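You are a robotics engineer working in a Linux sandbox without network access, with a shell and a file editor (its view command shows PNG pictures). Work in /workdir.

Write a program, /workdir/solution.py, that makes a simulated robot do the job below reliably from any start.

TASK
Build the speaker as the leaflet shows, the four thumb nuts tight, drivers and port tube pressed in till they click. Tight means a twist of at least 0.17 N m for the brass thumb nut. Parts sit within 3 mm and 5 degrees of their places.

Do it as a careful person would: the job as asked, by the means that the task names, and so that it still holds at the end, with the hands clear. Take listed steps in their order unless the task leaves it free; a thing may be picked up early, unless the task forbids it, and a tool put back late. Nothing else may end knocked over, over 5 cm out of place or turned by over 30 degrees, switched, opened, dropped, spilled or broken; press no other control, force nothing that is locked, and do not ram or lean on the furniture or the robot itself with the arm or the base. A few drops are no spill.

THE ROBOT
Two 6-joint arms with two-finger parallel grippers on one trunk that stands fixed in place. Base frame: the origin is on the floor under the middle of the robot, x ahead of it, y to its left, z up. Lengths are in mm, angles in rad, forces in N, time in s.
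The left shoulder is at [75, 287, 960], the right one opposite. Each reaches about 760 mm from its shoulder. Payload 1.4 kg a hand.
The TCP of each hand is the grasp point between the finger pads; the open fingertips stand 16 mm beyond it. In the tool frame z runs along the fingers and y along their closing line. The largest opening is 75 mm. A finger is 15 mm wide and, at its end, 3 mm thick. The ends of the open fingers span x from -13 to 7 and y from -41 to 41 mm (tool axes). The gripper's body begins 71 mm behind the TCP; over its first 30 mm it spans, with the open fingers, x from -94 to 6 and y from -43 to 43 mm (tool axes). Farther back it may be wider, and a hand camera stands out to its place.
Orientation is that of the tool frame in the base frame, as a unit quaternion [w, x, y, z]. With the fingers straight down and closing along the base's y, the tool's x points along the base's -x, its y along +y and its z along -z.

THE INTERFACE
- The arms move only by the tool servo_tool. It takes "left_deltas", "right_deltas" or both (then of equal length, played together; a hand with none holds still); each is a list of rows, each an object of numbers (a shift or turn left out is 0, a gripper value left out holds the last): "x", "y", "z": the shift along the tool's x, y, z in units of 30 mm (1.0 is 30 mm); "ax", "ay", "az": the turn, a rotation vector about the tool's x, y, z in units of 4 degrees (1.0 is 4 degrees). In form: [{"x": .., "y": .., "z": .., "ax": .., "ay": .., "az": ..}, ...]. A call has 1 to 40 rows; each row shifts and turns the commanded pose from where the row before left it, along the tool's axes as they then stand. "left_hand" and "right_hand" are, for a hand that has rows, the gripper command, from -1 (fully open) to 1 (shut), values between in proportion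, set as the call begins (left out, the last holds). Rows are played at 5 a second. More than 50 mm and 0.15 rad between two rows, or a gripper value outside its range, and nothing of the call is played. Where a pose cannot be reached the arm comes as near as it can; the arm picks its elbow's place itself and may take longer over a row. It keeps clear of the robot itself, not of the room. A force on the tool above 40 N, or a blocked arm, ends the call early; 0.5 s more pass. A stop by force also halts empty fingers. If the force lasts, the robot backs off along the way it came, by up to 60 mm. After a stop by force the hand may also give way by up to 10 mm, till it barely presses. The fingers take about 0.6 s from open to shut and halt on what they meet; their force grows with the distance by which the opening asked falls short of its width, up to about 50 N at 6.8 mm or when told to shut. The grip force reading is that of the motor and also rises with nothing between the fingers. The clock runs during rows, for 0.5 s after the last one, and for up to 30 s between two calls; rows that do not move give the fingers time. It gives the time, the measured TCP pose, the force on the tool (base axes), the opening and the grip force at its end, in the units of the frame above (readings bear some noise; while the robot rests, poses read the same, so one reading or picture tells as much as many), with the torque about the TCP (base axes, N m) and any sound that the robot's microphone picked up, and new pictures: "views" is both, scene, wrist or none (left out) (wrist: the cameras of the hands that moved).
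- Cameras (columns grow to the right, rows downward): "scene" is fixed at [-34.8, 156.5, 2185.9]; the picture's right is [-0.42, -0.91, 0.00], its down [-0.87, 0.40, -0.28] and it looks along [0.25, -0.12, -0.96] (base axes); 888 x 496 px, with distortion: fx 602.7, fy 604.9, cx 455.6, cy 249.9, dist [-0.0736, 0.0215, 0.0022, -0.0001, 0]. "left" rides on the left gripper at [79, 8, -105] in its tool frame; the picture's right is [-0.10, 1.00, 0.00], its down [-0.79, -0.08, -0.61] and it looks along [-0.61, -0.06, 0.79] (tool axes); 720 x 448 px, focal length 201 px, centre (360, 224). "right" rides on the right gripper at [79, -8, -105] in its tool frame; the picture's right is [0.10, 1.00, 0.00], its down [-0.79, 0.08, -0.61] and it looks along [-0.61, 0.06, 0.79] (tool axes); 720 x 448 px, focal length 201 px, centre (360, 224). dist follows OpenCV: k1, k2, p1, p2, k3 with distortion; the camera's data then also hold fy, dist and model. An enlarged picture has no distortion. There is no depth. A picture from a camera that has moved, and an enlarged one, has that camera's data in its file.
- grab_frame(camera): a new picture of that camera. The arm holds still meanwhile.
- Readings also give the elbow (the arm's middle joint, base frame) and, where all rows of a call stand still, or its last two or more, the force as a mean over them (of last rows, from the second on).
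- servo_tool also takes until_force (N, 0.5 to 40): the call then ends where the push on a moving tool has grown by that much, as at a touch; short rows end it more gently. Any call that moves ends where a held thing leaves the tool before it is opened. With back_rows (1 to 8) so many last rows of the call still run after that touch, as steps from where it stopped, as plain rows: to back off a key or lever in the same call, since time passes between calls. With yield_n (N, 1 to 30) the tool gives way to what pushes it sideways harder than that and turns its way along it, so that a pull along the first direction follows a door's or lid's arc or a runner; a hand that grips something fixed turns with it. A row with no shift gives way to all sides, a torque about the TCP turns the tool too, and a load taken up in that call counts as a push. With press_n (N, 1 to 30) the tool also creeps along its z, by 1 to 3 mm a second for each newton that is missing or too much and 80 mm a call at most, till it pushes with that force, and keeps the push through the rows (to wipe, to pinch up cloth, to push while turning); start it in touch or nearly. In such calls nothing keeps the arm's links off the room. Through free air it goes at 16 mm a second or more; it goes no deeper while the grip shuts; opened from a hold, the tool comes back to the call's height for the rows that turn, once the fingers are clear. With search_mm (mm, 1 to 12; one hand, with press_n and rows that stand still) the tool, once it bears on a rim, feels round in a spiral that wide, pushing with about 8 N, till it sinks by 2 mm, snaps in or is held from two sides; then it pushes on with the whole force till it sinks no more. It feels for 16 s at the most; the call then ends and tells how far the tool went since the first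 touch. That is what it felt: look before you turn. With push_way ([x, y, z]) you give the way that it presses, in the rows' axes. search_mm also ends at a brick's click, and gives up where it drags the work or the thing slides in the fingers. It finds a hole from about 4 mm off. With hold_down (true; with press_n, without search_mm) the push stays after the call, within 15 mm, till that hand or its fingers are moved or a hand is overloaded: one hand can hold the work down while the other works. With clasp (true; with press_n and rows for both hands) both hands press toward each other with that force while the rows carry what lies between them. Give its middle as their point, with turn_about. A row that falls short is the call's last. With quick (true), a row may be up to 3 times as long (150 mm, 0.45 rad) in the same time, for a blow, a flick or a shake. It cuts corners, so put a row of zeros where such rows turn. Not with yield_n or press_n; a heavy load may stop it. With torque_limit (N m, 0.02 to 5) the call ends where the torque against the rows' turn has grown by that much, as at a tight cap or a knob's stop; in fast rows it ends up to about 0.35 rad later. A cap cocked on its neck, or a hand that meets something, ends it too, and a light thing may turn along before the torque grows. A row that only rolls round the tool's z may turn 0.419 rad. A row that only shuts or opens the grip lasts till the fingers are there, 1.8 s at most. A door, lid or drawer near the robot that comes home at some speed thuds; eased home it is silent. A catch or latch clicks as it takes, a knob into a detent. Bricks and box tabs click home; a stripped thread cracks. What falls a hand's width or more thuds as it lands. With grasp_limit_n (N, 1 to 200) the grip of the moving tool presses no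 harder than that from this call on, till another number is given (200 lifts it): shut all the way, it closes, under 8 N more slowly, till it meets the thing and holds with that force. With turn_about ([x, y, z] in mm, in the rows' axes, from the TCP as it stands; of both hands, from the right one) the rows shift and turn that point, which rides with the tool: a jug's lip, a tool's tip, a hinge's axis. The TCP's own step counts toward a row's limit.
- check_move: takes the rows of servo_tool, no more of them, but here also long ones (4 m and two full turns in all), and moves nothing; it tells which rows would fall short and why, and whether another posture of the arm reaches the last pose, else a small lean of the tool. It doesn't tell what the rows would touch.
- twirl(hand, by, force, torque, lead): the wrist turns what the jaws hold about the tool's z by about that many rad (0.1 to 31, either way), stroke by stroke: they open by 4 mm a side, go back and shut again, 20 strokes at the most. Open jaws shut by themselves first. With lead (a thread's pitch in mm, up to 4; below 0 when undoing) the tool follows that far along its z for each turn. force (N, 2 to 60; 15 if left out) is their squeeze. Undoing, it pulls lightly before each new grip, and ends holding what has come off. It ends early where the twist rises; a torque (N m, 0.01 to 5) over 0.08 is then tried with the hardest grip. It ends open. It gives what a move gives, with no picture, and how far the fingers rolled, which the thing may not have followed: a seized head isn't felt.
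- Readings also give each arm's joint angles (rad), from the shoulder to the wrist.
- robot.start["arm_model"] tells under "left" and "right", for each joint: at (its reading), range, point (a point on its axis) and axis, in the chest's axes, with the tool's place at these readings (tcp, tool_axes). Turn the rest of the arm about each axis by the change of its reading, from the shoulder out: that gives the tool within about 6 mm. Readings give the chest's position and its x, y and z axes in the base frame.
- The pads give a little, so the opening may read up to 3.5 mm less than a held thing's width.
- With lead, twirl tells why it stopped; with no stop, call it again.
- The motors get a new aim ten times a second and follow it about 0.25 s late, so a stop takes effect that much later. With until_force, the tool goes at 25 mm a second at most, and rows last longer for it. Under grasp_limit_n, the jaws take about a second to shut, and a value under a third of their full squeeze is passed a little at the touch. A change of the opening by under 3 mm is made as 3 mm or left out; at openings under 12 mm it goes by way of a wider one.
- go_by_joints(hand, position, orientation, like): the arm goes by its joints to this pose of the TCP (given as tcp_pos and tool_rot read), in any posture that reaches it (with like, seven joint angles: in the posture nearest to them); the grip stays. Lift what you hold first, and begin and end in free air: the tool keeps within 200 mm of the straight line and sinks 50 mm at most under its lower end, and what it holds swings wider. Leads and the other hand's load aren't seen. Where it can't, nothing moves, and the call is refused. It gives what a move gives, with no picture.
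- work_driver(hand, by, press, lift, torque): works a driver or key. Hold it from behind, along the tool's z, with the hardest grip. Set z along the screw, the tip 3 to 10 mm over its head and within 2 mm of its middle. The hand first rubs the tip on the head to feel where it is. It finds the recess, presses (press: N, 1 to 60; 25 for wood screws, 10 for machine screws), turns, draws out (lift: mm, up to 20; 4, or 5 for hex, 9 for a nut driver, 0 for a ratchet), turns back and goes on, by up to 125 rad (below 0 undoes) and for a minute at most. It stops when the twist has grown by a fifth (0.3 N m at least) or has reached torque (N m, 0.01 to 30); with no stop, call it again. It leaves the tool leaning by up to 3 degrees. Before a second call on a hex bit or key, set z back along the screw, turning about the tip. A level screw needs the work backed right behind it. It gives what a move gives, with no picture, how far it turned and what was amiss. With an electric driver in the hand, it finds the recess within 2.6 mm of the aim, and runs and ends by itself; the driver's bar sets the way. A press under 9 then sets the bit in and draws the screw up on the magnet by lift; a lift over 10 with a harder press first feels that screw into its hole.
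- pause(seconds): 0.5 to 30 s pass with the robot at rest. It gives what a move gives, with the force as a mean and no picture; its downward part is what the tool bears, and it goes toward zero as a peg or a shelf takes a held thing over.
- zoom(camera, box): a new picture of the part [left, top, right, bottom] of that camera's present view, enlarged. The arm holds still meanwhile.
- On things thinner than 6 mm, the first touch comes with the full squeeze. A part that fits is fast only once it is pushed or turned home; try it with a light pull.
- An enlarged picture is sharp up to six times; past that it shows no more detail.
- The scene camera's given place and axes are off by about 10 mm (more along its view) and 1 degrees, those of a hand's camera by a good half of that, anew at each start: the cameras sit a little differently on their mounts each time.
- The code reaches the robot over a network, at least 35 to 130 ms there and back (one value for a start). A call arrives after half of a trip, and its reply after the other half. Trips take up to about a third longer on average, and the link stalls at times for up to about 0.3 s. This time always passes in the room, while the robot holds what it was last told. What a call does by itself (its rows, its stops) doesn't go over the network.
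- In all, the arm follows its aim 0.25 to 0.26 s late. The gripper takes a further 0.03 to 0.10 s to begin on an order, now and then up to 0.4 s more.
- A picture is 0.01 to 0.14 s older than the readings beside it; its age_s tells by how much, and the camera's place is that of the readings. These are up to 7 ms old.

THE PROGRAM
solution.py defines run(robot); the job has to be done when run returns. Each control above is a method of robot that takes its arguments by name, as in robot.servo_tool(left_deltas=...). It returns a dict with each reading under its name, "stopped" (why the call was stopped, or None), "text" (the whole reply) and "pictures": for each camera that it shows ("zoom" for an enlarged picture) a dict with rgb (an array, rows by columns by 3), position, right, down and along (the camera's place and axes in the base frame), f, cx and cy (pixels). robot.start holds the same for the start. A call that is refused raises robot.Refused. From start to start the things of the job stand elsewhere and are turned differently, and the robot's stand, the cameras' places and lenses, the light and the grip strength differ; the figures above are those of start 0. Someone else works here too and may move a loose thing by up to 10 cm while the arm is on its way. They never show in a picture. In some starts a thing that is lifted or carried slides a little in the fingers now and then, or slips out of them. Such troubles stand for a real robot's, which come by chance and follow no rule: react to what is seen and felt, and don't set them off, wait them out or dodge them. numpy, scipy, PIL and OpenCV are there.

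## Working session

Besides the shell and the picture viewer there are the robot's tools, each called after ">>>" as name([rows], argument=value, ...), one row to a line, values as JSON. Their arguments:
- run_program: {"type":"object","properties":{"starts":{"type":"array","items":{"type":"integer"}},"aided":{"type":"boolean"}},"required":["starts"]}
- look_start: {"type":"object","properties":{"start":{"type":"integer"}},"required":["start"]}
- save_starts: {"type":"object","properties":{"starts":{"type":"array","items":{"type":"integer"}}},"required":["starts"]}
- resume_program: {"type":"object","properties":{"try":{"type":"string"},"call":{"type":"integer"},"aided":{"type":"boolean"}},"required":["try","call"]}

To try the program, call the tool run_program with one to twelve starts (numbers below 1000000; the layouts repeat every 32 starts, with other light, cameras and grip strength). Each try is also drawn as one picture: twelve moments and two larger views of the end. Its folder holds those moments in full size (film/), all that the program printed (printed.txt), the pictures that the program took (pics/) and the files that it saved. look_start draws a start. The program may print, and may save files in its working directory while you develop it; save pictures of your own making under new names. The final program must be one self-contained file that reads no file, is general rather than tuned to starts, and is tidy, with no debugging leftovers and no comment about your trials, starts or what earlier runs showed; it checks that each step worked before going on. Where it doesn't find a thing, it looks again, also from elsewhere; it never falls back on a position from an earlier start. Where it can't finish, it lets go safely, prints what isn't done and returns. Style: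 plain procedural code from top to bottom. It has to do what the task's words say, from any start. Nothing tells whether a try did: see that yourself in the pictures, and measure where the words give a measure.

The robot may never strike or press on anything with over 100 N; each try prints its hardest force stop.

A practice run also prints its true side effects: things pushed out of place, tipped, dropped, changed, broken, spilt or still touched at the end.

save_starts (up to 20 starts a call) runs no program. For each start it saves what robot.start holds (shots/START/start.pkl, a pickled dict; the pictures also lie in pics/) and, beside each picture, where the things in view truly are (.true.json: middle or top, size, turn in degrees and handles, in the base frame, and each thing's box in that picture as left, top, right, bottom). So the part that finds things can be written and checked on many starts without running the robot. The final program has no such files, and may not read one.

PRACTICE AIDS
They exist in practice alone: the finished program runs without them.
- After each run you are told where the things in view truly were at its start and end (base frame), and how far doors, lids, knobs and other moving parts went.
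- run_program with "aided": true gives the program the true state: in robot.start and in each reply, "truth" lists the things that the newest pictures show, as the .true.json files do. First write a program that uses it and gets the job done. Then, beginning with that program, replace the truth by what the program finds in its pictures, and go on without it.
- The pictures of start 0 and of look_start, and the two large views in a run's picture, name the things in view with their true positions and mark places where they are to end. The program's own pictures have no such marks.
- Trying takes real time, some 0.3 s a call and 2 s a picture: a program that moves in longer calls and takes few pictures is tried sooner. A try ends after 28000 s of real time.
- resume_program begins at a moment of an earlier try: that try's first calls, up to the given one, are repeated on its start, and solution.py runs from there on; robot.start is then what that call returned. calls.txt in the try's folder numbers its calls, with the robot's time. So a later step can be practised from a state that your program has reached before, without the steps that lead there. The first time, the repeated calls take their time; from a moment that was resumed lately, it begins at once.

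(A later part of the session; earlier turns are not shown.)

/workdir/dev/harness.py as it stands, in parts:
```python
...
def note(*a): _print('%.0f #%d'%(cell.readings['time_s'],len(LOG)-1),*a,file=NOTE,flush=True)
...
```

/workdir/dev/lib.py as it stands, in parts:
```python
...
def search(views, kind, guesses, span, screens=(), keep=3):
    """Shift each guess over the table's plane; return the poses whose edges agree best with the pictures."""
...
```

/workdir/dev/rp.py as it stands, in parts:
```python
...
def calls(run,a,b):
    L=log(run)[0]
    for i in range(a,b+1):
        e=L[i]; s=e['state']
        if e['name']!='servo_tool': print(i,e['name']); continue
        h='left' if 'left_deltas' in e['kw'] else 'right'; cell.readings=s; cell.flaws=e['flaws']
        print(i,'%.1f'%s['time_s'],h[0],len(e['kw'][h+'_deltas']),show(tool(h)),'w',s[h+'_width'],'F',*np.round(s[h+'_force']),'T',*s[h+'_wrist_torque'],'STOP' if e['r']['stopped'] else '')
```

>>> run_program(starts=[289,290,292,293,294,295,297,299,300,301,302,303], aided=true)

```text
start 289: the program ran to its end; ended at 1403 s after 630 calls; force stops 0; side effects: none; picture: runs/055_start289/film.png
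truly, at the start (base frame, mm): speaker cabinet middle [419.0, -57.0, 794.0], turned -95.0 degrees; crossover middle [419.0, 214.0, 768.0], turned 160.0 degrees; window brace middle [393.0, 363.0, 782.0], turned -85.0 degrees; damping pad middle [313.0, 355.0, 768.0], turned -77.0 degrees; damping pad middle [319.0, 261.0, 768.0], turned 80.0 degrees; speaker baffle middle [518.0, 289.0, 768.0], turned -85.0 degrees; woofer middle [506.0, -288.0, 768.0], turned 44.0 degrees; woofer middle [356.0, -393.0, 768.0], turned 99.0 degrees; tweeter middle [553.0, -184.0, 753.0], turned 91.0 degrees; port tube middle [561.0, -492.0, 765.0], turned 138.0 degrees; brass thumb nut middle [322.0, -258.0, 755.0], turned 3.0 degrees; brass thumb nut middle [407.0, -298.0, 755.0], turned -144.0 degrees; brass thumb nut middle [424.0, -510.0, 755.0], turned -87.0 degrees; brass thumb nut middle [578.0, -409.0, 755.0], turned 133.0 degrees; driver parts board middle [450.0, -388.0, 746.0], turned -93.0 degrees; cabinet parts board middle [431.0, 281.0, 753.0], turned -85.0 degrees
truly, at the end (base frame, mm): speaker cabinet middle [321.0, -11.0, 794.0], turned -92.0 degrees; crossover middle [322.0, 25.0, 769.0], turned -92.0 degrees; window brace middle [321.0, -17.0, 789.0], turned 179.0 degrees; damping pad middle [319.0, -70.0, 775.0], turned -92.0 degrees; damping pad middle [324.0, 75.0, 775.0], turned 89.0 degrees; speaker baffle middle [321.0, -20.0, 831.0], turned -92.0 degrees; woofer middle [324.0, 63.0, 826.0], turned 121.0 degrees; woofer middle [320.0, -51.0, 826.0], turned 115.0 degrees; tweeter middle [322.0, 6.0, 833.0], turned -94.0 degrees; port tube middle [318.0, -112.0, 819.0], turned -121.0 degrees; brass thumb nut middle [357.0, -145.0, 844.0], turned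 48.0 degrees; brass thumb nut middle [285.0, 106.0, 844.0], turned 28.0 degrees; brass thumb nut middle [277.0, -142.0, 844.0], turned -12.0 degrees; brass thumb nut middle [365.0, 103.0, 844.0], turned 169.0 degrees; cabinet parts board middle [431.0, 281.0, 753.0], turned -85.0 degrees; driver parts board middle [450.0, -388.0, 746.0], turned -93.0 degrees
The speaker is built.
JUDGE []
t 1403 real 1419 from 08:22

start 290: the program ran to its end; ended at 1627 s after 715 calls; force stops 0; side effects: none; picture: runs/055_start290/film.png
truly, at the start (base frame, mm): speaker cabinet middle [430.0, 79.0, 794.0], turned 173.0 degrees; crossover middle [399.0, 278.0, 765.0], turned 77.0 degrees; window brace middle [416.0, 478.0, 782.0], turned -93.0 degrees; damping pad middle [328.0, 494.0, 768.0], turned 135.0 degrees; damping pad middle [324.0, 376.0, 768.0], turned 171.0 degrees; speaker baffle middle [530.0, 388.0, 768.0], turned -93.0 degrees; woofer middle [521.0, -181.0, 768.0], turned -175.0 degrees; woofer middle [320.0, -379.0, 768.0], turned -130.0 degrees; tweeter middle [472.0, -67.0, 753.0], turned -76.0 degrees; port tube middle [521.0, -327.0, 765.0], turned 30.0 degrees; brass thumb nut middle [376.0, -181.0, 755.0], turned 179.0 degrees; brass thumb nut middle [437.0, -177.0, 755.0], turned -31.0 degrees; brass thumb nut middle [369.0, -304.0, 755.0], turned -99.0 degrees; brass thumb nut middle [561.0, -272.0, 755.0], turned 135.0 degrees; driver parts board middle [444.0, -285.0, 746.0], turned -95.0 degrees; cabinet parts board middle [442.0, 392.0, 753.0], turned -93.0 degrees
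truly, at the end (base frame, mm): speaker cabinet middle [365.0, 78.0, 794.0], turned -120.0 degrees; crossover middle [383.0, 110.0, 769.0], turned -120.0 degrees; window brace middle [362.0, 73.0, 789.0], turned 150.0 degrees; damping pad middle [336.0, 27.0, 775.0], turned 59.0 degrees; damping pad middle [408.0, 151.0, 775.0], turned 60.0 degrees; speaker baffle middle [362.0, 71.0, 831.0], turned -120.0 degrees; woofer middle [403.0, 143.0, 826.0], turned -153.0 degrees; woofer middle [346.0, 44.0, 826.0], turned -95.0 degrees; tweeter middle [375.0, 93.0, 833.0], turned -48.0 degrees; port tube middle [316.0, -9.0, 819.0], turned -144.0 degrees; brass thumb nut middle [335.0, -57.0, 844.0], turned -138.0 degrees; brass thumb nut middle [388.0, 198.0, 844.0], turned 75.0 degrees; brass thumb nut middle [265.0, -17.0, 844.0], turned -2.0 degrees; brass thumb nut middle [458.0, 159.0, 844.0], turned -41.0 degrees; cabinet parts board middle [442.0, 392.0, 753.0], turned -93.0 degrees
The speaker is built.
JUDGE []
t 1627 real 1612 from 08:22

start 292: the program ran to its end; ended at 1528 s after 692 calls; force stops 0; side effects: none; picture: runs/055_start292/film.png
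truly, at the start (base frame, mm): speaker cabinet middle [375.0, 25.0, 794.0], turned 177.0 degrees; crossover middle [338.0, 306.0, 770.0], turned -91.0 degrees; window brace middle [339.0, 426.0, 782.0], turned -91.0 degrees; damping pad middle [257.0, 382.0, 768.0], turned -49.0 degrees; damping pad middle [264.0, 265.0, 768.0], turned 164.0 degrees; speaker baffle middle [456.0, 340.0, 768.0], turned -91.0 degrees; woofer middle [523.0, -246.0, 768.0], turned -45.0 degrees; woofer middle [371.0, -343.0, 768.0], turned 145.0 degrees; tweeter middle [393.0, -202.0, 761.0], turned 170.0 degrees; port tube middle [475.0, -360.0, 765.0], turned -180.0 degrees; brass thumb nut middle [269.0, -127.0, 747.0], turned -96.0 degrees; brass thumb nut middle [331.0, -222.0, 755.0], turned 37.0 degrees; brass thumb nut middle [286.0, -435.0, 755.0], turned 60.0 degrees; brass thumb nut middle [385.0, -420.0, 755.0], turned 102.0 degrees; cabinet parts board middle [368.0, 341.0, 753.0], turned -91.0 degrees; driver parts board middle [404.0, -316.0, 746.0], turned -90.0 degrees
truly, at the end (base frame, mm): speaker cabinet middle [349.0, 3.0, 794.0], turned -76.0 degrees; crossover middle [340.0, 38.0, 769.0], turned -76.0 degrees; window brace middle [350.0, -4.0, 789.0], turned -166.0 degrees; damping pad middle [364.0, -53.0, 775.0], turned 104.0 degrees; damping pad middle [329.0, 86.0, 775.0], turned 104.0 degrees; speaker baffle middle [350.0, -5.0, 831.0], turned -76.0 degrees; woofer middle [330.0, 76.0, 826.0], turned -5.0 degrees; woofer middle [358.0, -35.0, 826.0], turned 117.0 degrees; tweeter middle [344.0, 20.0, 833.0], turned -99.0 degrees; port tube middle [373.0, -94.0, 819.0], turned -106.0 degrees; brass thumb nut middle [282.0, 105.0, 844.0], turned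 -56.0 degrees; brass thumb nut middle [420.0, -115.0, 844.0], turned 102.0 degrees; brass thumb nut middle [359.0, 125.0, 844.0], turned 127.0 degrees; brass thumb nut middle [343.0, -135.0, 844.0], turned 164.0 degrees; cabinet parts board middle [368.0, 341.0, 753.0], turned -91.0 degrees; driver parts board middle [404.0, -316.0, 746.0], turned -90.0 degrees
The speaker is built.
JUDGE []
t 1528 real 1582 from 08:22

start 293: the program ran to its end; ended at 1432 s after 614 calls; force stops 0; side effects: none; picture: runs/055_start293/film.png
truly, at the start (base frame, mm): speaker cabinet middle [321.0, -102.0, 794.0], turned 96.0 degrees; crossover middle [352.0, 207.0, 767.0], turned -92.0 degrees; window brace middle [373.0, 296.0, 782.0], turned -89.0 degrees; damping pad middle [293.0, 270.0, 768.0], turned 1.0 degrees; damping pad middle [283.0, 188.0, 768.0], turned 174.0 degrees; speaker baffle middle [492.0, 214.0, 768.0], turned -89.0 degrees; woofer middle [578.0, -365.0, 760.0], turned 60.0 degrees; woofer middle [353.0, -510.0, 768.0], turned -126.0 degrees; tweeter middle [359.0, -378.0, 761.0], turned 87.0 degrees; port tube middle [471.0, -530.0, 767.0], turned -67.0 degrees; brass thumb nut middle [271.0, -312.0, 755.0], turned 33.0 degrees; brass thumb nut middle [324.0, -322.0, 755.0], turned -72.0 degrees; brass thumb nut middle [249.0, -356.0, 755.0], turned 98.0 degrees; brass thumb nut middle [214.0, -537.0, 751.0], turned -90.0 degrees; driver parts board middle [395.0, -412.0, 746.0], turned -90.0 degrees; cabinet parts board middle [404.0, 212.0, 753.0], turned -89.0 degrees
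truly, at the end (base frame, mm): speaker cabinet middle [318.0, -64.0, 794.0], turned -89.0 degrees; crossover middle [318.0, -28.0, 769.0], turned -89.0 degrees; window brace middle [319.0, -71.0, 789.0], turned 1.0 degrees; damping pad middle [319.0, -122.0, 775.0], turned 90.0 degrees; damping pad middle [316.0, 23.0, 775.0], turned 91.0 degrees; speaker baffle middle [318.0, -73.0, 831.0], turned -89.0 degrees; woofer middle [317.0, 10.0, 826.0], turned 100.0 degrees; woofer middle [319.0, -104.0, 826.0], turned -14.0 degrees; tweeter middle [318.0, -47.0, 833.0], turned -140.0 degrees; port tube middle [320.0, -165.0, 819.0], turned -65.0 degrees; brass thumb nut middle [276.0, 51.0, 844.0], turned -91.0 degrees; brass thumb nut middle [361.0, -196.0, 844.0], turned -151.0 degrees; brass thumb nut middle [281.0, -197.0, 844.0], turned 30.0 degrees; brass thumb nut middle [356.0, 52.0, 844.0], turned -14.0 degrees; driver parts board middle [395.0, -412.0, 746.0], turned -90.0 degrees; blue plug middle [502.0, 444.0, 747.0], turned -90.0 degrees
The speaker is built.
JUDGE []
t 1432 real 1449 from 08:22

start 294: the program ran to its end; ended at 1713 s after 719 calls; force stops 0; side effects: none; picture: runs/055_start294/film.png
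truly, at the start (base frame, mm): speaker cabinet middle [492.0, 19.0, 794.0], turned -91.0 degrees; crossover middle [420.0, 221.0, 764.0], turned -88.0 degrees; window brace middle [402.0, 412.0, 782.0], turned -90.0 degrees; damping pad middle [322.0, 361.0, 768.0], turned -44.0 degrees; damping pad middle [328.0, 297.0, 768.0], turned -90.0 degrees; speaker baffle middle [521.0, 328.0, 768.0], turned -90.0 degrees; woofer middle [629.0, -257.0, 760.0], turned -117.0 degrees; woofer middle [428.0, -316.0, 768.0], turned 98.0 degrees; tweeter middle [380.0, -229.0, 761.0], turned -46.0 degrees; port tube middle [574.0, -438.0, 767.0], turned -96.0 degrees; brass thumb nut middle [602.0, -159.0, 751.0], turned -83.0 degrees; brass thumb nut middle [348.0, -118.0, 747.0], turned -32.0 degrees; brass thumb nut middle [302.0, -325.0, 755.0], turned 150.0 degrees; brass thumb nut middle [498.0, -314.0, 755.0], turned 118.0 degrees; cabinet parts board middle [433.0, 327.0, 753.0], turned -90.0 degrees; purple plug middle [552.0, 514.0, 747.0], turned -90.0 degrees
truly, at the end (base frame, mm): speaker cabinet middle [377.0, 14.0, 794.0], turned -57.0 degrees; crossover middle [357.0, 45.0, 769.0], turned -57.0 degrees; window brace middle [381.0, 9.0, 789.0], turned -147.0 degrees; damping pad middle [410.0, -35.0, 775.0], turned 123.0 degrees; damping pad middle [331.0, 88.0, 775.0], turned -57.0 degrees; speaker baffle middle [381.0, 8.0, 831.0], turned -57.0 degrees; woofer middle [398.0, -18.0, 826.0], turned -89.0 degrees; woofer middle [336.0, 77.0, 826.0], turned 10.0 degrees; tweeter middle [367.0, 29.0, 833.0], turned 156.0 degrees; port tube middle [431.0, -70.0, 819.0], turned 173.0 degrees; brass thumb nut middle [348.0, 133.0, 844.0], turned 137.0 degrees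; brass thumb nut middle [482.0, -75.0, 844.0], turned 161.0 degrees; brass thumb nut middle [281.0, 90.0, 844.0], turned -91.0 degrees; brass thumb nut middle [415.0, -119.0, 844.0], turned 124.0 degrees; cabinet parts board middle [433.0, 327.0, 753.0], turned -90.0 degrees; driver parts board middle [447.0, -329.0, 746.0], turned -86.0 degrees
The speaker is built.
JUDGE []
t 1712 real 1631 from 08:22

start 295: the program ran to its end; ended at 1428 s after 654 calls; force stops 0; side effects: none; picture: runs/055_start295/film.png
truly, at the start (base frame, mm): speaker cabinet middle [508.0, -43.0, 794.0], turned -92.0 degrees; crossover middle [422.0, 239.0, 770.0], turned 3.0 degrees; window brace middle [406.0, 361.0, 782.0], turned -91.0 degrees; damping pad middle [326.0, 337.0, 768.0], turned -1.0 degrees; damping pad middle [324.0, 217.0, 768.0], turned -1.0 degrees; speaker baffle middle [523.0, 275.0, 768.0], turned -91.0 degrees; woofer middle [559.0, -290.0, 768.0], turned 147.0 degrees; woofer middle [474.0, -394.0, 768.0], turned -26.0 degrees; tweeter middle [440.0, -262.0, 761.0], turned -176.0 degrees; port tube middle [567.0, -462.0, 765.0], turned -161.0 degrees; brass thumb nut middle [414.0, -180.0, 747.0], turned -150.0 degrees; brass thumb nut middle [326.0, -200.0, 747.0], turned -141.0 degrees; brass thumb nut middle [378.0, -420.0, 755.0], turned 2.0 degrees; brass thumb nut middle [354.0, -478.0, 755.0], turned -137.0 degrees; driver parts board middle [445.0, -362.0, 746.0], turned -90.0 degrees; cabinet parts board middle [435.0, 276.0, 753.0], turned -91.0 degrees
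truly, at the end (base frame, mm): speaker cabinet middle [330.0, -6.0, 794.0], turned -90.0 degrees; crossover middle [330.0, 31.0, 769.0], turned -90.0 degrees; window brace middle [330.0, -12.0, 789.0], turned -179.0 degrees; damping pad middle [331.0, -65.0, 775.0], turned -89.0 degrees; damping pad middle [330.0, 81.0, 775.0], turned 91.0 degrees; speaker baffle middle [331.0, -15.0, 831.0], turned -90.0 degrees; woofer middle [330.0, 68.0, 826.0], turned 1.0 degrees; woofer middle [331.0, -46.0, 826.0], turned 88.0 degrees; tweeter middle [331.0, 11.0, 833.0], turned -54.0 degrees; port tube middle [332.0, -107.0, 819.0], turned -96.0 degrees; brass thumb nut middle [371.0, -138.0, 844.0], turned -84.0 degrees; brass thumb nut middle [290.0, 110.0, 844.0], turned -142.0 degrees; brass thumb nut middle [291.0, -138.0, 844.0], turned 111.0 degrees; brass thumb nut middle [370.0, 110.0, 844.0], turned -143.0 degrees; driver parts board middle [445.0, -362.0, 746.0], turned -90.0 degrees; cabinet parts board middle [435.0, 276.0, 753.0], turned -91.0 degrees
The speaker is built.
JUDGE ['port tube [0.6 2.1 0.5] y0 t0']
t 1428 real 1463 from 08:22

start 297: the program ran to its end; ended at 1789 s after 757 calls; force stops 0; side effects: none; picture: runs/055_start297/film.png
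truly, at the start (base frame, mm): speaker cabinet middle [454.0, -93.0, 794.0], turned -92.0 degrees; crossover middle [416.0, 167.0, 767.0], turned -144.0 degrees; window brace middle [417.0, 322.0, 782.0], turned -93.0 degrees; damping pad middle [344.0, 323.0, 768.0], turned 100.0 degrees; damping pad middle [330.0, 181.0, 768.0], turned -3.0 degrees; speaker baffle middle [530.0, 231.0, 768.0], turned -93.0 degrees; woofer middle [425.0, -302.0, 768.0], turned -74.0 degrees; woofer middle [426.0, -528.0, 768.0], turned 134.0 degrees; tweeter middle [585.0, -210.0, 753.0], turned -178.0 degrees; port tube middle [491.0, -404.0, 765.0], turned -90.0 degrees; brass thumb nut middle [281.0, -218.0, 747.0], turned -44.0 degrees; brass thumb nut middle [626.0, -367.0, 747.0], turned 73.0 degrees; brass thumb nut middle [529.0, -445.0, 755.0], turned -158.0 degrees; brass thumb nut middle [568.0, -389.0, 755.0], turned 166.0 degrees; driver parts board middle [445.0, -412.0, 746.0], turned -90.0 degrees; cabinet parts board middle [442.0, 235.0, 753.0], turned -93.0 degrees
truly, at the end (base frame, mm): speaker cabinet middle [345.0, -50.0, 794.0], turned -76.0 degrees; crossover middle [336.0, -14.0, 769.0], turned -76.0 degrees; window brace middle [346.0, -56.0, 789.0], turned -166.0 degrees; damping pad middle [358.0, -106.0, 775.0], turned -76.0 degrees; damping pad middle [324.0, 35.0, 775.0], turned 104.0 degrees; speaker baffle middle [347.0, -58.0, 831.0], turned -76.0 degrees; woofer middle [327.0, 23.0, 826.0], turned -47.0 degrees; woofer middle [355.0, -88.0, 826.0], turned -146.0 degrees; tweeter middle [341.0, -33.0, 833.0], turned -106.0 degrees; port tube middle [369.0, -147.0, 819.0], turned 107.0 degrees; brass thumb nut middle [415.0, -168.0, 844.0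], turned -124.0 degrees; brass thumb nut middle [356.0, 72.0, 844.0], turned 88.0 degrees; brass thumb nut middle [338.0, -188.0, 844.0], turned -143.0 degrees; brass thumb nut middle [278.0, 53.0, 844.0], turned -146.0 degrees; driver parts board middle [445.0, -412.0, 746.0], turned -90.0 degrees; cabinet parts board middle [442.0, 235.0, 753.0], turned -93.0 degrees
The speaker is built.
JUDGE []
t 1788 real 1730 from 08:22

start 299: the program ran to its end; ended at 1500 s after 632 calls; force stops 0; side effects: none; picture: runs/055_start299/film.png
truly, at the start (base frame, mm): speaker cabinet middle [507.0, 21.0, 794.0], turned 160.0 degrees; crossover middle [518.0, 280.0, 770.0], turned 157.0 degrees; window brace middle [511.0, 409.0, 782.0], turned -91.0 degrees; damping pad middle [434.0, 371.0, 768.0], turned -15.0 degrees; damping pad middle [428.0, 296.0, 768.0], turned -144.0 degrees; speaker baffle middle [627.0, 321.0, 768.0], turned -91.0 degrees; woofer middle [635.0, -182.0, 768.0], turned -90.0 degrees; woofer middle [578.0, -363.0, 768.0], turned 76.0 degrees; tweeter middle [478.0, -152.0, 761.0], turned 172.0 degrees; port tube middle [430.0, -344.0, 765.0], turned 49.0 degrees; brass thumb nut middle [473.0, -221.0, 755.0], turned -38.0 degrees; brass thumb nut middle [415.0, -209.0, 755.0], turned 155.0 degrees; brass thumb nut middle [376.0, -410.0, 747.0], turned 77.0 degrees; brass thumb nut middle [655.0, -371.0, 755.0], turned -55.0 degrees; driver parts board middle [545.0, -262.0, 746.0], turned -90.0 degrees; cabinet parts board middle [539.0, 323.0, 753.0], turned -91.0 degrees
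truly, at the end (base frame, mm): speaker cabinet middle [414.0, 35.0, 794.0], turned -89.0 degrees; window brace middle [415.0, 28.0, 789.0], turned -179.0 degrees; damping pad middle [415.0, -23.0, 775.0], turned -89.0 degrees; damping pad middle [412.0, 120.0, 775.0], turned 91.0 degrees; speaker baffle middle [415.0, 27.0, 831.0], turned -89.0 degrees; woofer middle [414.0, 110.0, 826.0], turned -44.0 degrees; woofer middle [416.0, -4.0, 826.0], turned 128.0 degrees; tweeter middle [415.0, 53.0, 833.0], turned 170.0 degrees; port tube middle [417.0, -65.0, 819.0], turned -89.0 degrees; brass thumb nut middle [456.0, -96.0, 844.0], turned -53.0 degrees; brass thumb nut middle [373.0, 150.0, 844.0], turned -136.0 degrees; brass thumb nut middle [376.0, -98.0, 844.0], turned 39.0 degrees; brass thumb nut middle [453.0, 152.0, 844.0], turned 27.0 degrees
The speaker is built.
JUDGE []
t 1500 real 1428 from 08:23

start 300: the program ran to its end; ended at 1838 s after 818 calls; force stops 0; side effects: none; picture: runs/055_start300/film.png
truly, at the start (base frame, mm): speaker cabinet middle [454.0, 32.0, 794.0], turned -7.0 degrees; crossover middle [381.0, 250.0, 762.0], turned -179.0 degrees; window brace middle [387.0, 416.0, 782.0], turned -89.0 degrees; damping pad middle [306.0, 344.0, 768.0], turned -96.0 degrees; damping pad middle [299.0, 260.0, 768.0], turned -44.0 degrees; speaker baffle middle [506.0, 332.0, 768.0], turned -89.0 degrees; woofer middle [568.0, -282.0, 768.0], turned 28.0 degrees; woofer middle [493.0, -379.0, 768.0], turned -177.0 degrees; tweeter middle [373.0, -131.0, 753.0], turned -153.0 degrees; port tube middle [457.0, -441.0, 765.0], turned 53.0 degrees; brass thumb nut middle [511.0, -103.0, 747.0], turned 171.0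 degrees; brass thumb nut middle [443.0, -244.0, 755.0], turned 160.0 degrees; brass thumb nut middle [287.0, -345.0, 755.0], turned -178.0 degrees; brass thumb nut middle [455.0, -305.0, 755.0], turned 59.0 degrees; cabinet parts board middle [418.0, 331.0, 753.0], turned -89.0 degrees; driver parts board middle [432.0, -321.0, 746.0], turned -88.0 degrees
truly, at the end (base frame, mm): speaker cabinet middle [397.0, 30.0, 794.0], turned -135.0 degrees; crossover middle [423.0, 56.0, 769.0], turned -135.0 degrees; window brace middle [393.0, 25.0, 789.0], turned 134.0 degrees; damping pad middle [355.0, -10.0, 775.0], turned -136.0 degrees; damping pad middle [457.0, 91.0, 775.0], turned -136.0 degrees; speaker baffle middle [391.0, 24.0, 831.0], turned -135.0 degrees; woofer middle [450.0, 83.0, 826.0], turned -84.0 degrees; woofer middle [369.0, 3.0, 826.0], turned -122.0 degrees; tweeter middle [410.0, 43.0, 833.0], turned 124.0 degrees; port tube middle [326.0, -40.0, 819.0], turned -107.0 degrees; brass thumb nut middle [331.0, -91.0, 844.0], turned -54.0 degrees; brass thumb nut middle [451.0, 140.0, 844.0], turned 146.0 degrees; brass thumb nut middle [275.0, -34.0, 844.0], turned 126.0 degrees; brass thumb nut middle [507.0, 83.0, 844.0], turned -93.0 degrees; cabinet parts board middle [418.0, 331.0, 753.0], turned -89.0 degrees; driver parts board middle [433.0, -322.0, 746.0], turned -88.0 degrees
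The speaker is built.
JUDGE []
t 1837 real 1736 from 08:22

start 301: the program ran to its end; ended at 1631 s after 715 calls; force stops 0; side effects: none; picture: runs/055_start301/film.png
truly, at the start (base frame, mm): speaker cabinet middle [510.0, 67.0, 794.0], turned -81.0 degrees; crossover middle [352.0, 218.0, 761.0], turned -14.0 degrees; window brace middle [415.0, 467.0, 782.0], turned -90.0 degrees; damping pad middle [320.0, 476.0, 768.0], turned 86.0 degrees; damping pad middle [346.0, 343.0, 768.0], turned -171.0 degrees; speaker baffle middle [533.0, 382.0, 768.0], turned -90.0 degrees; woofer middle [568.0, -214.0, 768.0], turned 163.0 degrees; woofer middle [386.0, -362.0, 768.0], turned 157.0 degrees; tweeter middle [369.0, -215.0, 761.0], turned -67.0 degrees; port tube middle [553.0, -306.0, 765.0], turned -119.0 degrees; brass thumb nut middle [504.0, -141.0, 755.0], turned 157.0 degrees; brass thumb nut middle [371.0, -52.0, 747.0], turned -111.0 degrees; brass thumb nut middle [379.0, -290.0, 755.0], turned -129.0 degrees; brass thumb nut middle [305.0, -383.0, 755.0], turned -174.0 degrees; driver parts board middle [430.0, -262.0, 746.0], turned -91.0 degrees; cabinet parts board middle [445.0, 382.0, 753.0], turned -90.0 degrees
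truly, at the end (base frame, mm): speaker cabinet middle [403.0, 98.0, 794.0], turned -136.0 degrees; crossover middle [430.0, 124.0, 769.0], turned -136.0 degrees; window brace middle [400.0, 94.0, 789.0], turned 134.0 degrees; damping pad middle [362.0, 57.0, 775.0], turned 44.0 degrees; damping pad middle [467.0, 157.0, 775.0], turned -136.0 degrees; speaker baffle middle [398.0, 93.0, 831.0], turned -136.0 degrees; woofer middle [458.0, 150.0, 826.0], turned 21.0 degrees; woofer middle [376.0, 71.0, 826.0], turned 6.0 degrees; tweeter middle [417.0, 111.0, 833.0], turned -67.0 degrees; port tube middle [332.0, 29.0, 819.0], turned 163.0 degrees; brass thumb nut middle [459.0, 207.0, 844.0], turned 161.0 degrees; brass thumb nut middle [336.0, -22.0, 844.0], turned 44.0 degrees; brass thumb nut middle [281.0, 35.0, 844.0], turned -161.0 degrees; brass thumb nut middle [515.0, 150.0, 844.0], turned -43.0 degrees; cabinet parts board middle [445.0, 382.0, 753.0], turned -90.0 degrees; driver parts board middle [435.0, -264.0, 746.0], turned -91.0 degrees
The speaker is built.
JUDGE ['damping pad [-1.   2.  -0.1] y0 t0', 'tweeter [-2.1  0.5  1. ] y0 t0']
t 1630 real 1579 from 08:23

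start 302: the program ran to its end; ended at 1586 s after 685 calls; force stops 0; side effects: none; picture: runs/055_start302/film.png
truly, at the start (base frame, mm): speaker cabinet middle [407.0, 132.0, 794.0], turned 153.0 degrees; crossover middle [357.0, 395.0, 770.0], turned -94.0 degrees; window brace middle [365.0, 514.0, 782.0], turned -94.0 degrees; damping pad middle [282.0, 475.0, 768.0], turned 65.0 degrees; damping pad middle [278.0, 342.0, 768.0], turned 158.0 degrees; speaker baffle middle [477.0, 421.0, 768.0], turned -94.0 degrees; woofer middle [302.0, -166.0, 768.0], turned -174.0 degrees; woofer middle [514.0, -217.0, 768.0], turned -18.0 degrees; tweeter middle [441.0, -118.0, 761.0], turned 130.0 degrees; port tube middle [527.0, -293.0, 765.0], turned -74.0 degrees; brass thumb nut middle [324.0, -96.0, 755.0], turned -95.0 degrees; brass thumb nut middle [332.0, -52.0, 747.0], turned -141.0 degrees; brass thumb nut middle [495.0, -362.0, 750.0], turned 115.0 degrees; brass thumb nut middle [456.0, -302.0, 755.0], turned -62.0 degrees; cabinet parts board middle [389.0, 427.0, 753.0], turned -94.0 degrees; purple plug middle [502.0, 614.0, 747.0], turned -90.0 degrees
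truly, at the end (base frame, mm): speaker cabinet middle [406.0, 117.0, 794.0], turned -120.0 degrees; crossover middle [424.0, 149.0, 769.0], turned -120.0 degrees; window brace middle [403.0, 112.0, 789.0], turned 150.0 degrees; damping pad middle [376.0, 68.0, 775.0], turned 59.0 degrees; damping pad middle [450.0, 191.0, 775.0], turned 60.0 degrees; speaker baffle middle [402.0, 110.0, 831.0], turned -120.0 degrees; woofer middle [444.0, 182.0, 826.0], turned 14.0 degrees; woofer middle [387.0, 84.0, 826.0], turned -122.0 degrees; tweeter middle [415.0, 133.0, 833.0], turned -130.0 degrees; port tube middle [356.0, 31.0, 819.0], turned 129.0 degrees; brass thumb nut middle [430.0, 238.0, 844.0], turned -26.0 degrees; brass thumb nut middle [374.0, -17.0, 844.0], turned -25.0 degrees; brass thumb nut middle [499.0, 197.0, 844.0], turned 167.0 degrees; brass thumb nut middle [305.0, 24.0, 844.0], turned -80.0 degrees; cabinet parts board middle [389.0, 427.0, 753.0], turned -94.0 degrees; driver parts board middle [395.0, -212.0, 746.0], turned -90.0 degrees
The speaker is built.
JUDGE []
t 1586 real 1567 from 08:23

start 303: the program ran to its end; ended at 1774 s after 797 calls; force stops 0; side effects: none; picture: runs/055_start303/film.png
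truly, at the start (base frame, mm): speaker cabinet middle [581.0, 53.0, 794.0], turned -89.0 degrees; crossover middle [476.0, 262.0, 765.0], turned -141.0 degrees; window brace middle [453.0, 460.0, 782.0], turned -86.0 degrees; damping pad middle [365.0, 445.0, 768.0], turned 124.0 degrees; damping pad middle [389.0, 374.0, 768.0], turned -106.0 degrees; speaker baffle middle [577.0, 384.0, 768.0], turned -86.0 degrees; woofer middle [585.0, -155.0, 768.0], turned -27.0 degrees; woofer middle [502.0, -363.0, 768.0], turned -22.0 degrees; tweeter middle [499.0, -161.0, 761.0], turned 128.0 degrees; port tube middle [604.0, -304.0, 765.0], turned 144.0 degrees; brass thumb nut middle [415.0, -224.0, 755.0], turned 103.0 degrees; brass thumb nut middle [398.0, -62.0, 747.0], turned 36.0 degrees; brass thumb nut middle [314.0, -290.0, 751.0], turned -88.0 degrees; brass thumb nut middle [325.0, -242.0, 750.0], turned -16.0 degrees; driver parts board middle [495.0, -262.0, 746.0], turned -90.0 degrees; cabinet parts board middle [490.0, 377.0, 753.0], turned -86.0 degrees
truly, at the end (base frame, mm): speaker cabinet middle [440.0, 101.0, 794.0], turned -136.0 degrees; crossover middle [466.0, 127.0, 769.0], turned -136.0 degrees; window brace middle [436.0, 97.0, 789.0], turned 134.0 degrees; damping pad middle [399.0, 61.0, 775.0], turned 44.0 degrees; damping pad middle [502.0, 159.0, 775.0], turned 44.0 degrees; speaker baffle middle [434.0, 95.0, 831.0], turned -136.0 degrees; woofer middle [494.0, 153.0, 826.0], turned -98.0 degrees; woofer middle [412.0, 73.0, 826.0], turned 55.0 degrees; tweeter middle [453.0, 113.0, 833.0], turned 8.0 degrees; port tube middle [369.0, 30.0, 819.0], turned 42.0 degrees; brass thumb nut middle [495.0, 211.0, 844.0], turned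 -13.0 degrees; brass thumb nut middle [374.0, -20.0, 844.0], turned -17.0 degrees; brass thumb nut middle [551.0, 154.0, 844.0], turned 161.0 degrees; brass thumb nut middle [318.0, 37.0, 844.0], turned 104.0 degrees; cabinet parts board middle [490.0, 377.0, 753.0], turned -86.0 degrees
The speaker is built.
JUDGE []
t 1773 real 1700 from 08:23
```

```bash
cd /workdir; python3 dev/sumry.py 055
```

```text
055_start289: CAr CRl. PAl. PAl. BRl. BAl.... NUr.. NUr.8 NUr.. NUr... T T T T WOr <#462 woofer was missed> (#462 lost WO) LC+ WOr.P+ WOr.P TWr.P TUr> TUr> TUr.P <#629 The speaker is built.> 1403s
055_start290: CAl CRl <#63 r8 (left hand): held thing left tool; comm> (#63 lost CR) LC+ CRl. PAl.... PAl. <#149 damping pad is off its place> L PAl. BRl. BAl. NUr.. NUr> NUl.... NUr.. NUr> NUl.. T T T T WOr> WOl.P WOr.P TWr.P TUr> <#631 r32 (right hand): held thing left tool; co> (#631 lost TU) LC--+ TUr>+ TUr.P <#714 The speaker is built.> 1627s
055_start292: CAr CRl. PAl. PAl.5 BRl.7 BAl. NUr.... NUl.12 NUr... NUr.7 T T T T WOr.P WOr.P TWr.P TUr> TUr> TUr...P <#691 The speaker is built.> 1528s
055_start293: CAr CRl. PAl. PAl. BRl. BAl... NUr.. NUr.7 NUr.. NUr> NUr> NUr.. T T T T WOr.P WOr.P TWr.P TUr> TUr..P <#613 The speaker is built.> 1432s
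055_start294: CAl CRl. PAl (#77 lost PA)~C+ PAl.+ PAl.. BRl. BAl.. NUr.9 NUr.... NUr.. NUr> NUr> NUl+~ NUl.10 T T T T WOr.P WOr.P TWr.P TUr> TUr> TUr...P <#718 The speaker is built.> 1713s
055_start295: CAr CRl. PAl. PAl. BRl. BAl <#156 baffle has slid in hand> L BAl. NUr.. NUr... NUr <#251 r6 (right hand): held thing left tool; com> (#251 lost NU) LC+ NUr..+ NUr.. T T T T WOr.P WOr.P TWr.P TUr> TUr> TUr.8P <#653 The speaker is built.> 1428s
055_start297: CAr CRl. PAl. PAl.5 <#134 damping pad is off its place> L PAr. BRl.. BAl.. NUr (#228 lost NU)~C---R+ NUl>+ NUr...+ NUr.10+ NUr....+ NUr.... T T T T WOr.P WOr <#642 r6 (right hand): held thing left tool; com> (#642 lost WO) LC+ WOr.P TWr.P TUr> TUr.P <#756 The speaker is built.> 1788s
055_start299: CAr CRl. PAl... PAl. BRl. BAl. NUr <#181 thumb nut was missed> (#181 lost NU) LC++ NUr.. NUr...+ NUr..+ NUr>+ NUl... T T T T WOr.P WOr.P TWr.P TUr> TUr.P <#631 The speaker is built.> 1500s
055_start300: CAl CRl. PAl... <#102 damping pad is off its place> L PAl> PAl <#133 damping pad has slid in hand> L PAl.6 PAl. BRl.6 BAl.5 NUr.. NUr> NUl.8 NUr... NUr> NUl... T T T T WOr> WOl.P WOr.P TWr> TWl.P TUr> TUr.P <#817 The speaker is built.> 1838s
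055_start301: CAl CRl> CRl. PAl. PAl. BRl.. BAl. NUr... NUr> NUl.12 NUr.. NUr> NUl.. T T T T WOr> WOl.P WOr.P TWr> TWl.P TUr> TUl> TUl...P <#714 The speaker is built.> 1631s
055_start302: CAl CRl. PAl (#75 lost PA)~C+ PAl.+ PAl. BRl. BAl. NUl.... NUl... NUr.. NUr> (#272 lost TU)~C+ NUr> NUl.7 T T t T T WOl.P WOr.P TWr> TWl.P TUr>+ TUl.P <#684 The speaker is built.> 1586s
055_start303: CAl CRl> CRl. PAl <#98 damping pad has slid in hand> L PAl. PAl. BRl. BAl... NUr.. NUr> NUl.13 NUr... NUr> NUl> NUl.7 T T T T WOr> WOl.P WOr.P TWr> TWl.P TUr> TUl> TUl..P <#796 The speaker is built.> 1774s
```

```bash
cd /workdir; grep -n -E "tight|torque grew" runs/055_start302/note.txt | cut -c1-110 | head -20; cd dev; cat > t2.py <<'E'
from rp import *
import re
N=open('/workdir/runs/055_start302/note.txt').read().split('\n')
i=[int(re.search(r'#(\d+)',l).group(1)) for l in N if 'tight False' in l][0]
calls('055_start302',i-18,i+30)
E
python3 t2.py
```

```text
267:753 #345 CHECKPOINT tighten real 757 cpu 85
270:851 #371 STOP servo_tool stopped in row 14 (right hand): the torque grew by the amount asked; the commande
274:872 #386 tight True
275:872 #386 CHECKPOINT tighten real 895 cpu 86
278:961 #410 STOP servo_tool stopped in row 14 (left hand): the torque grew by the amount asked; the commanded
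282:980 #423 tight True
283:980 #423 CHECKPOINT tighten real 1003 cpu 86
286:1050 #444 STOP servo_tool stopped in row 16 (left hand): the torque grew by the amount asked; the commande
290:1078 #463 tight False
291:1078 #463 CHECKPOINT tighten real 1139 cpu 87
294:1089 #468 STOP servo_tool stopped in row 12 (left hand): the torque grew by the amount asked; the commande
298:1110 #483 tight True
299:1110 #483 CHECKPOINT tighten real 1170 cpu 88
302:1189 #506 STOP servo_tool stopped in row 15 (left hand): the torque grew by the amount asked; the commande
306:1209 #520 tight True
445 1051.1 l 2 (491.8 204.1 854.7 y94.6 t9.0) w 38.2 F 1.0 0.0 -0.0 T -0.01 -0.01 -0.01 
446 1052.1 l 2 (489.3 206.0 871.3 y94.8 t8.8) w 38.2 F 1.0 0.0 -1.0 T -0.01 -0.01 0.0 
447 go_by_joints
448 1060.4 l 35 (493.5 196.0 881.7 y-83.3 t10.1) w 38.2 F -0.0 -1.0 0.0 T -0.03 0.03 0.02 
449 zoom
450 zoom
451 1063.1 l 9 (496.6 195.2 862.4 y-82.7 t10.1) w 38.2 F 0.0 -0.0 1.0 T -0.02 0.05 0.0 
452 1064.2 l 2 (494.7 195.1 861.9 y-82.8 t10.3) w 21.3 F -0.0 0.0 1.0 T -0.12 0.12 -0.01 
453 1065.6 l 4 (494.5 194.9 861.8 y-89.9 t10.3) w 21.3 F -0.0 1.0 2.0 T -0.07 0.12 0.03 
454 1067.0 l 4 (494.2 194.7 862.0 y-97.1 t10.3) w 21.3 F 1.0 0.0 2.0 T -0.1 0.11 -0.01 
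455 1068.3 l 4 (493.9 195.1 862.0 y-104.9 t10.3) w 21.3 F 1.0 0.0 2.0 T -0.03 0.11 0.03 
456 1069.7 l 4 (493.7 195.2 862.0 y-112.5 t10.3) w 21.3 F 2.0 -1.0 3.0 T 0.03 -0.07 0.07 
457 1071.1 l 4 (493.6 195.1 861.7 y-119.8 t10.2) w 21.3 F -1.0 1.0 1.0 T -0.13 -0.1 0.01 
458 1072.4 l 4 (493.3 195.1 861.7 y-127.2 t10.2) w 21.3 F -0.0 1.0 2.0 T -0.01 -0.2 -0.01 
459 1073.8 l 4 (493.1 195.4 861.8 y-134.7 t10.2) w 21.3 F -1.0 -1.0 3.0 T -0.04 -0.12 0.01 
460 1075.2 l 4 (492.5 195.8 861.8 y-142.2 t10.1) w 21.3 F 0.0 -1.0 2.0 T -0.02 -0.06 0.01 
461 1076.1 l 2 (492.1 196.2 860.2 y-142.4 t10.0) w 38.2 F 0.0 0.0 1.0 T -0.03 0.05 0.01 
462 1077.5 l 4 (490.2 195.7 883.7 y-142.7 t9.5) w 38.2 F -6.0 2.0 -1.0 T -0.07 -0.04 -0.02 
463 zoom
464 1081.9 l 18 (495.4 194.4 882.7 y-83.1 t10.1) w 38.2 F 0.0 -0.0 0.0 T -0.03 0.05 0.02 
465 zoom
466 zoom
467 1084.5 l 9 (494.8 196.2 859.9 y-82.2 t10.1) w 38.2 F 1.0 0.0 1.0 T -0.06 0.02 0.04 
468 1089.3 l 17 (491.5 197.9 859.7 y141.3 t9.4) w 22.6 F 0.0 1.0 2.0 T -0.17 0.12 -0.18 STOP
469 1090.4 l 2 (491.5 198.2 859.9 y141.9 t9.5) w 37.7 F 0.0 0.0 -0.0 T 0.02 -0.01 -0.05 
470 1091.4 l 2 (489.6 201.0 879.2 y142.7 t9.0) w 37.7 F 0.0 0.0 -0.0 T -0.01 -0.04 0.0 
471 go_by_joints
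472 1098.4 l 28 (493.6 196.8 882.1 y-82.7 t10.2) w 37.7 F -6.0 0.0 -2.0 T 0.0 -0.02 0.04 
473 zoom
474 zoom
475 1101.0 l 9 (496.2 195.9 861.5 y-82.2 t10.1) w 37.7 F 0.0 -0.0 1.0 T -0.01 0.01 -0.03 
476 1102.2 l 2 (495.0 195.5 861.7 y-82.3 t10.1) w 22.6 F 0.0 0.0 1.0 T -0.02 0.21 0.02 
477 1103.5 l 4 (494.7 195.7 861.4 y-88.5 t10.1) w 22.6 F -6.0 0.0 -1.0 T 0.0 -0.04 0.19 
478 1104.9 l 4 (494.8 195.8 861.6 y-95.5 t10.1) w 22.6 F -0.0 -1.0 2.0 T 0.04 -0.02 0.32 
479 1106.2 l 4 (494.6 195.7 861.6 y-102.4 t10.0) w 22.6 F 0.0 -1.0 1.0 T 0.05 -0.05 0.37 
480 1107.6 l 4 (494.3 195.6 861.6 y-109.7 t9.9) w 22.6 F -1.0 -0.0 2.0 T 0.04 0.04 0.45 
481 1108.8 l 2 (493.7 196.3 861.8 y-112.3 t9.9) w 37.7 F -1.0 0.0 1.0 T -0.04 0.08 0.01 
482 1110.1 l 4 (494.0 196.9 887.4 y-112.2 t10.0) w 37.7 F 1.0 -1.0 -1.0 T 0.01 0.02 0.03 
483 zoom
484 1114.5 l 18 (426.1 239.6 890.1 y-74.9 t0.2) w 37.7 F 1.0 -1.0 1.0 T 0.03 0.04 0.0 
485 zoom
486 zoom
487 1117.3 l 10 (423.9 237.2 865.1 y-75.1 t0.0) w 37.7 F -0.0 -0.0 1.0 T 0.0 0.04 0.04 
488 1122.2 l 17 (423.8 238.8 863.4 y60.7 t0.5) w 22.6 F 4.0 -0.0 1.0 T -0.35 -0.19 0.04 
489 1125.9 l 12 (423.9 236.5 860.4 y-75.7 t0.9) w 37.7 F 4.0 -1.0 -0.0 T -0.01 0.03 -0.04 
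490 1130.0 l 17 (423.8 238.1 861.0 y60.7 t0.6) w 22.6 F 4.0 1.0 -1.0 T -0.4 -0.15 0.04 
491 1133.2 l 12 (423.3 236.7 860.0 y-75.9 t0.7) w 37.7 F 4.0 1.0 0.0 T 0.0 0.03 -0.02 
492 1137.4 l 17 (424.0 239.9 860.5 y60.9 t0.9) w 22.6 F 2.0 -1.0 1.0 T -0.11 -0.34 0.03 
493 1140.5 l 12 (423.0 236.0 859.1 y-75.7 t0.7) w 37.7 F 5.0 1.0 0.0 T -0.06 0.07 -0.04 
```

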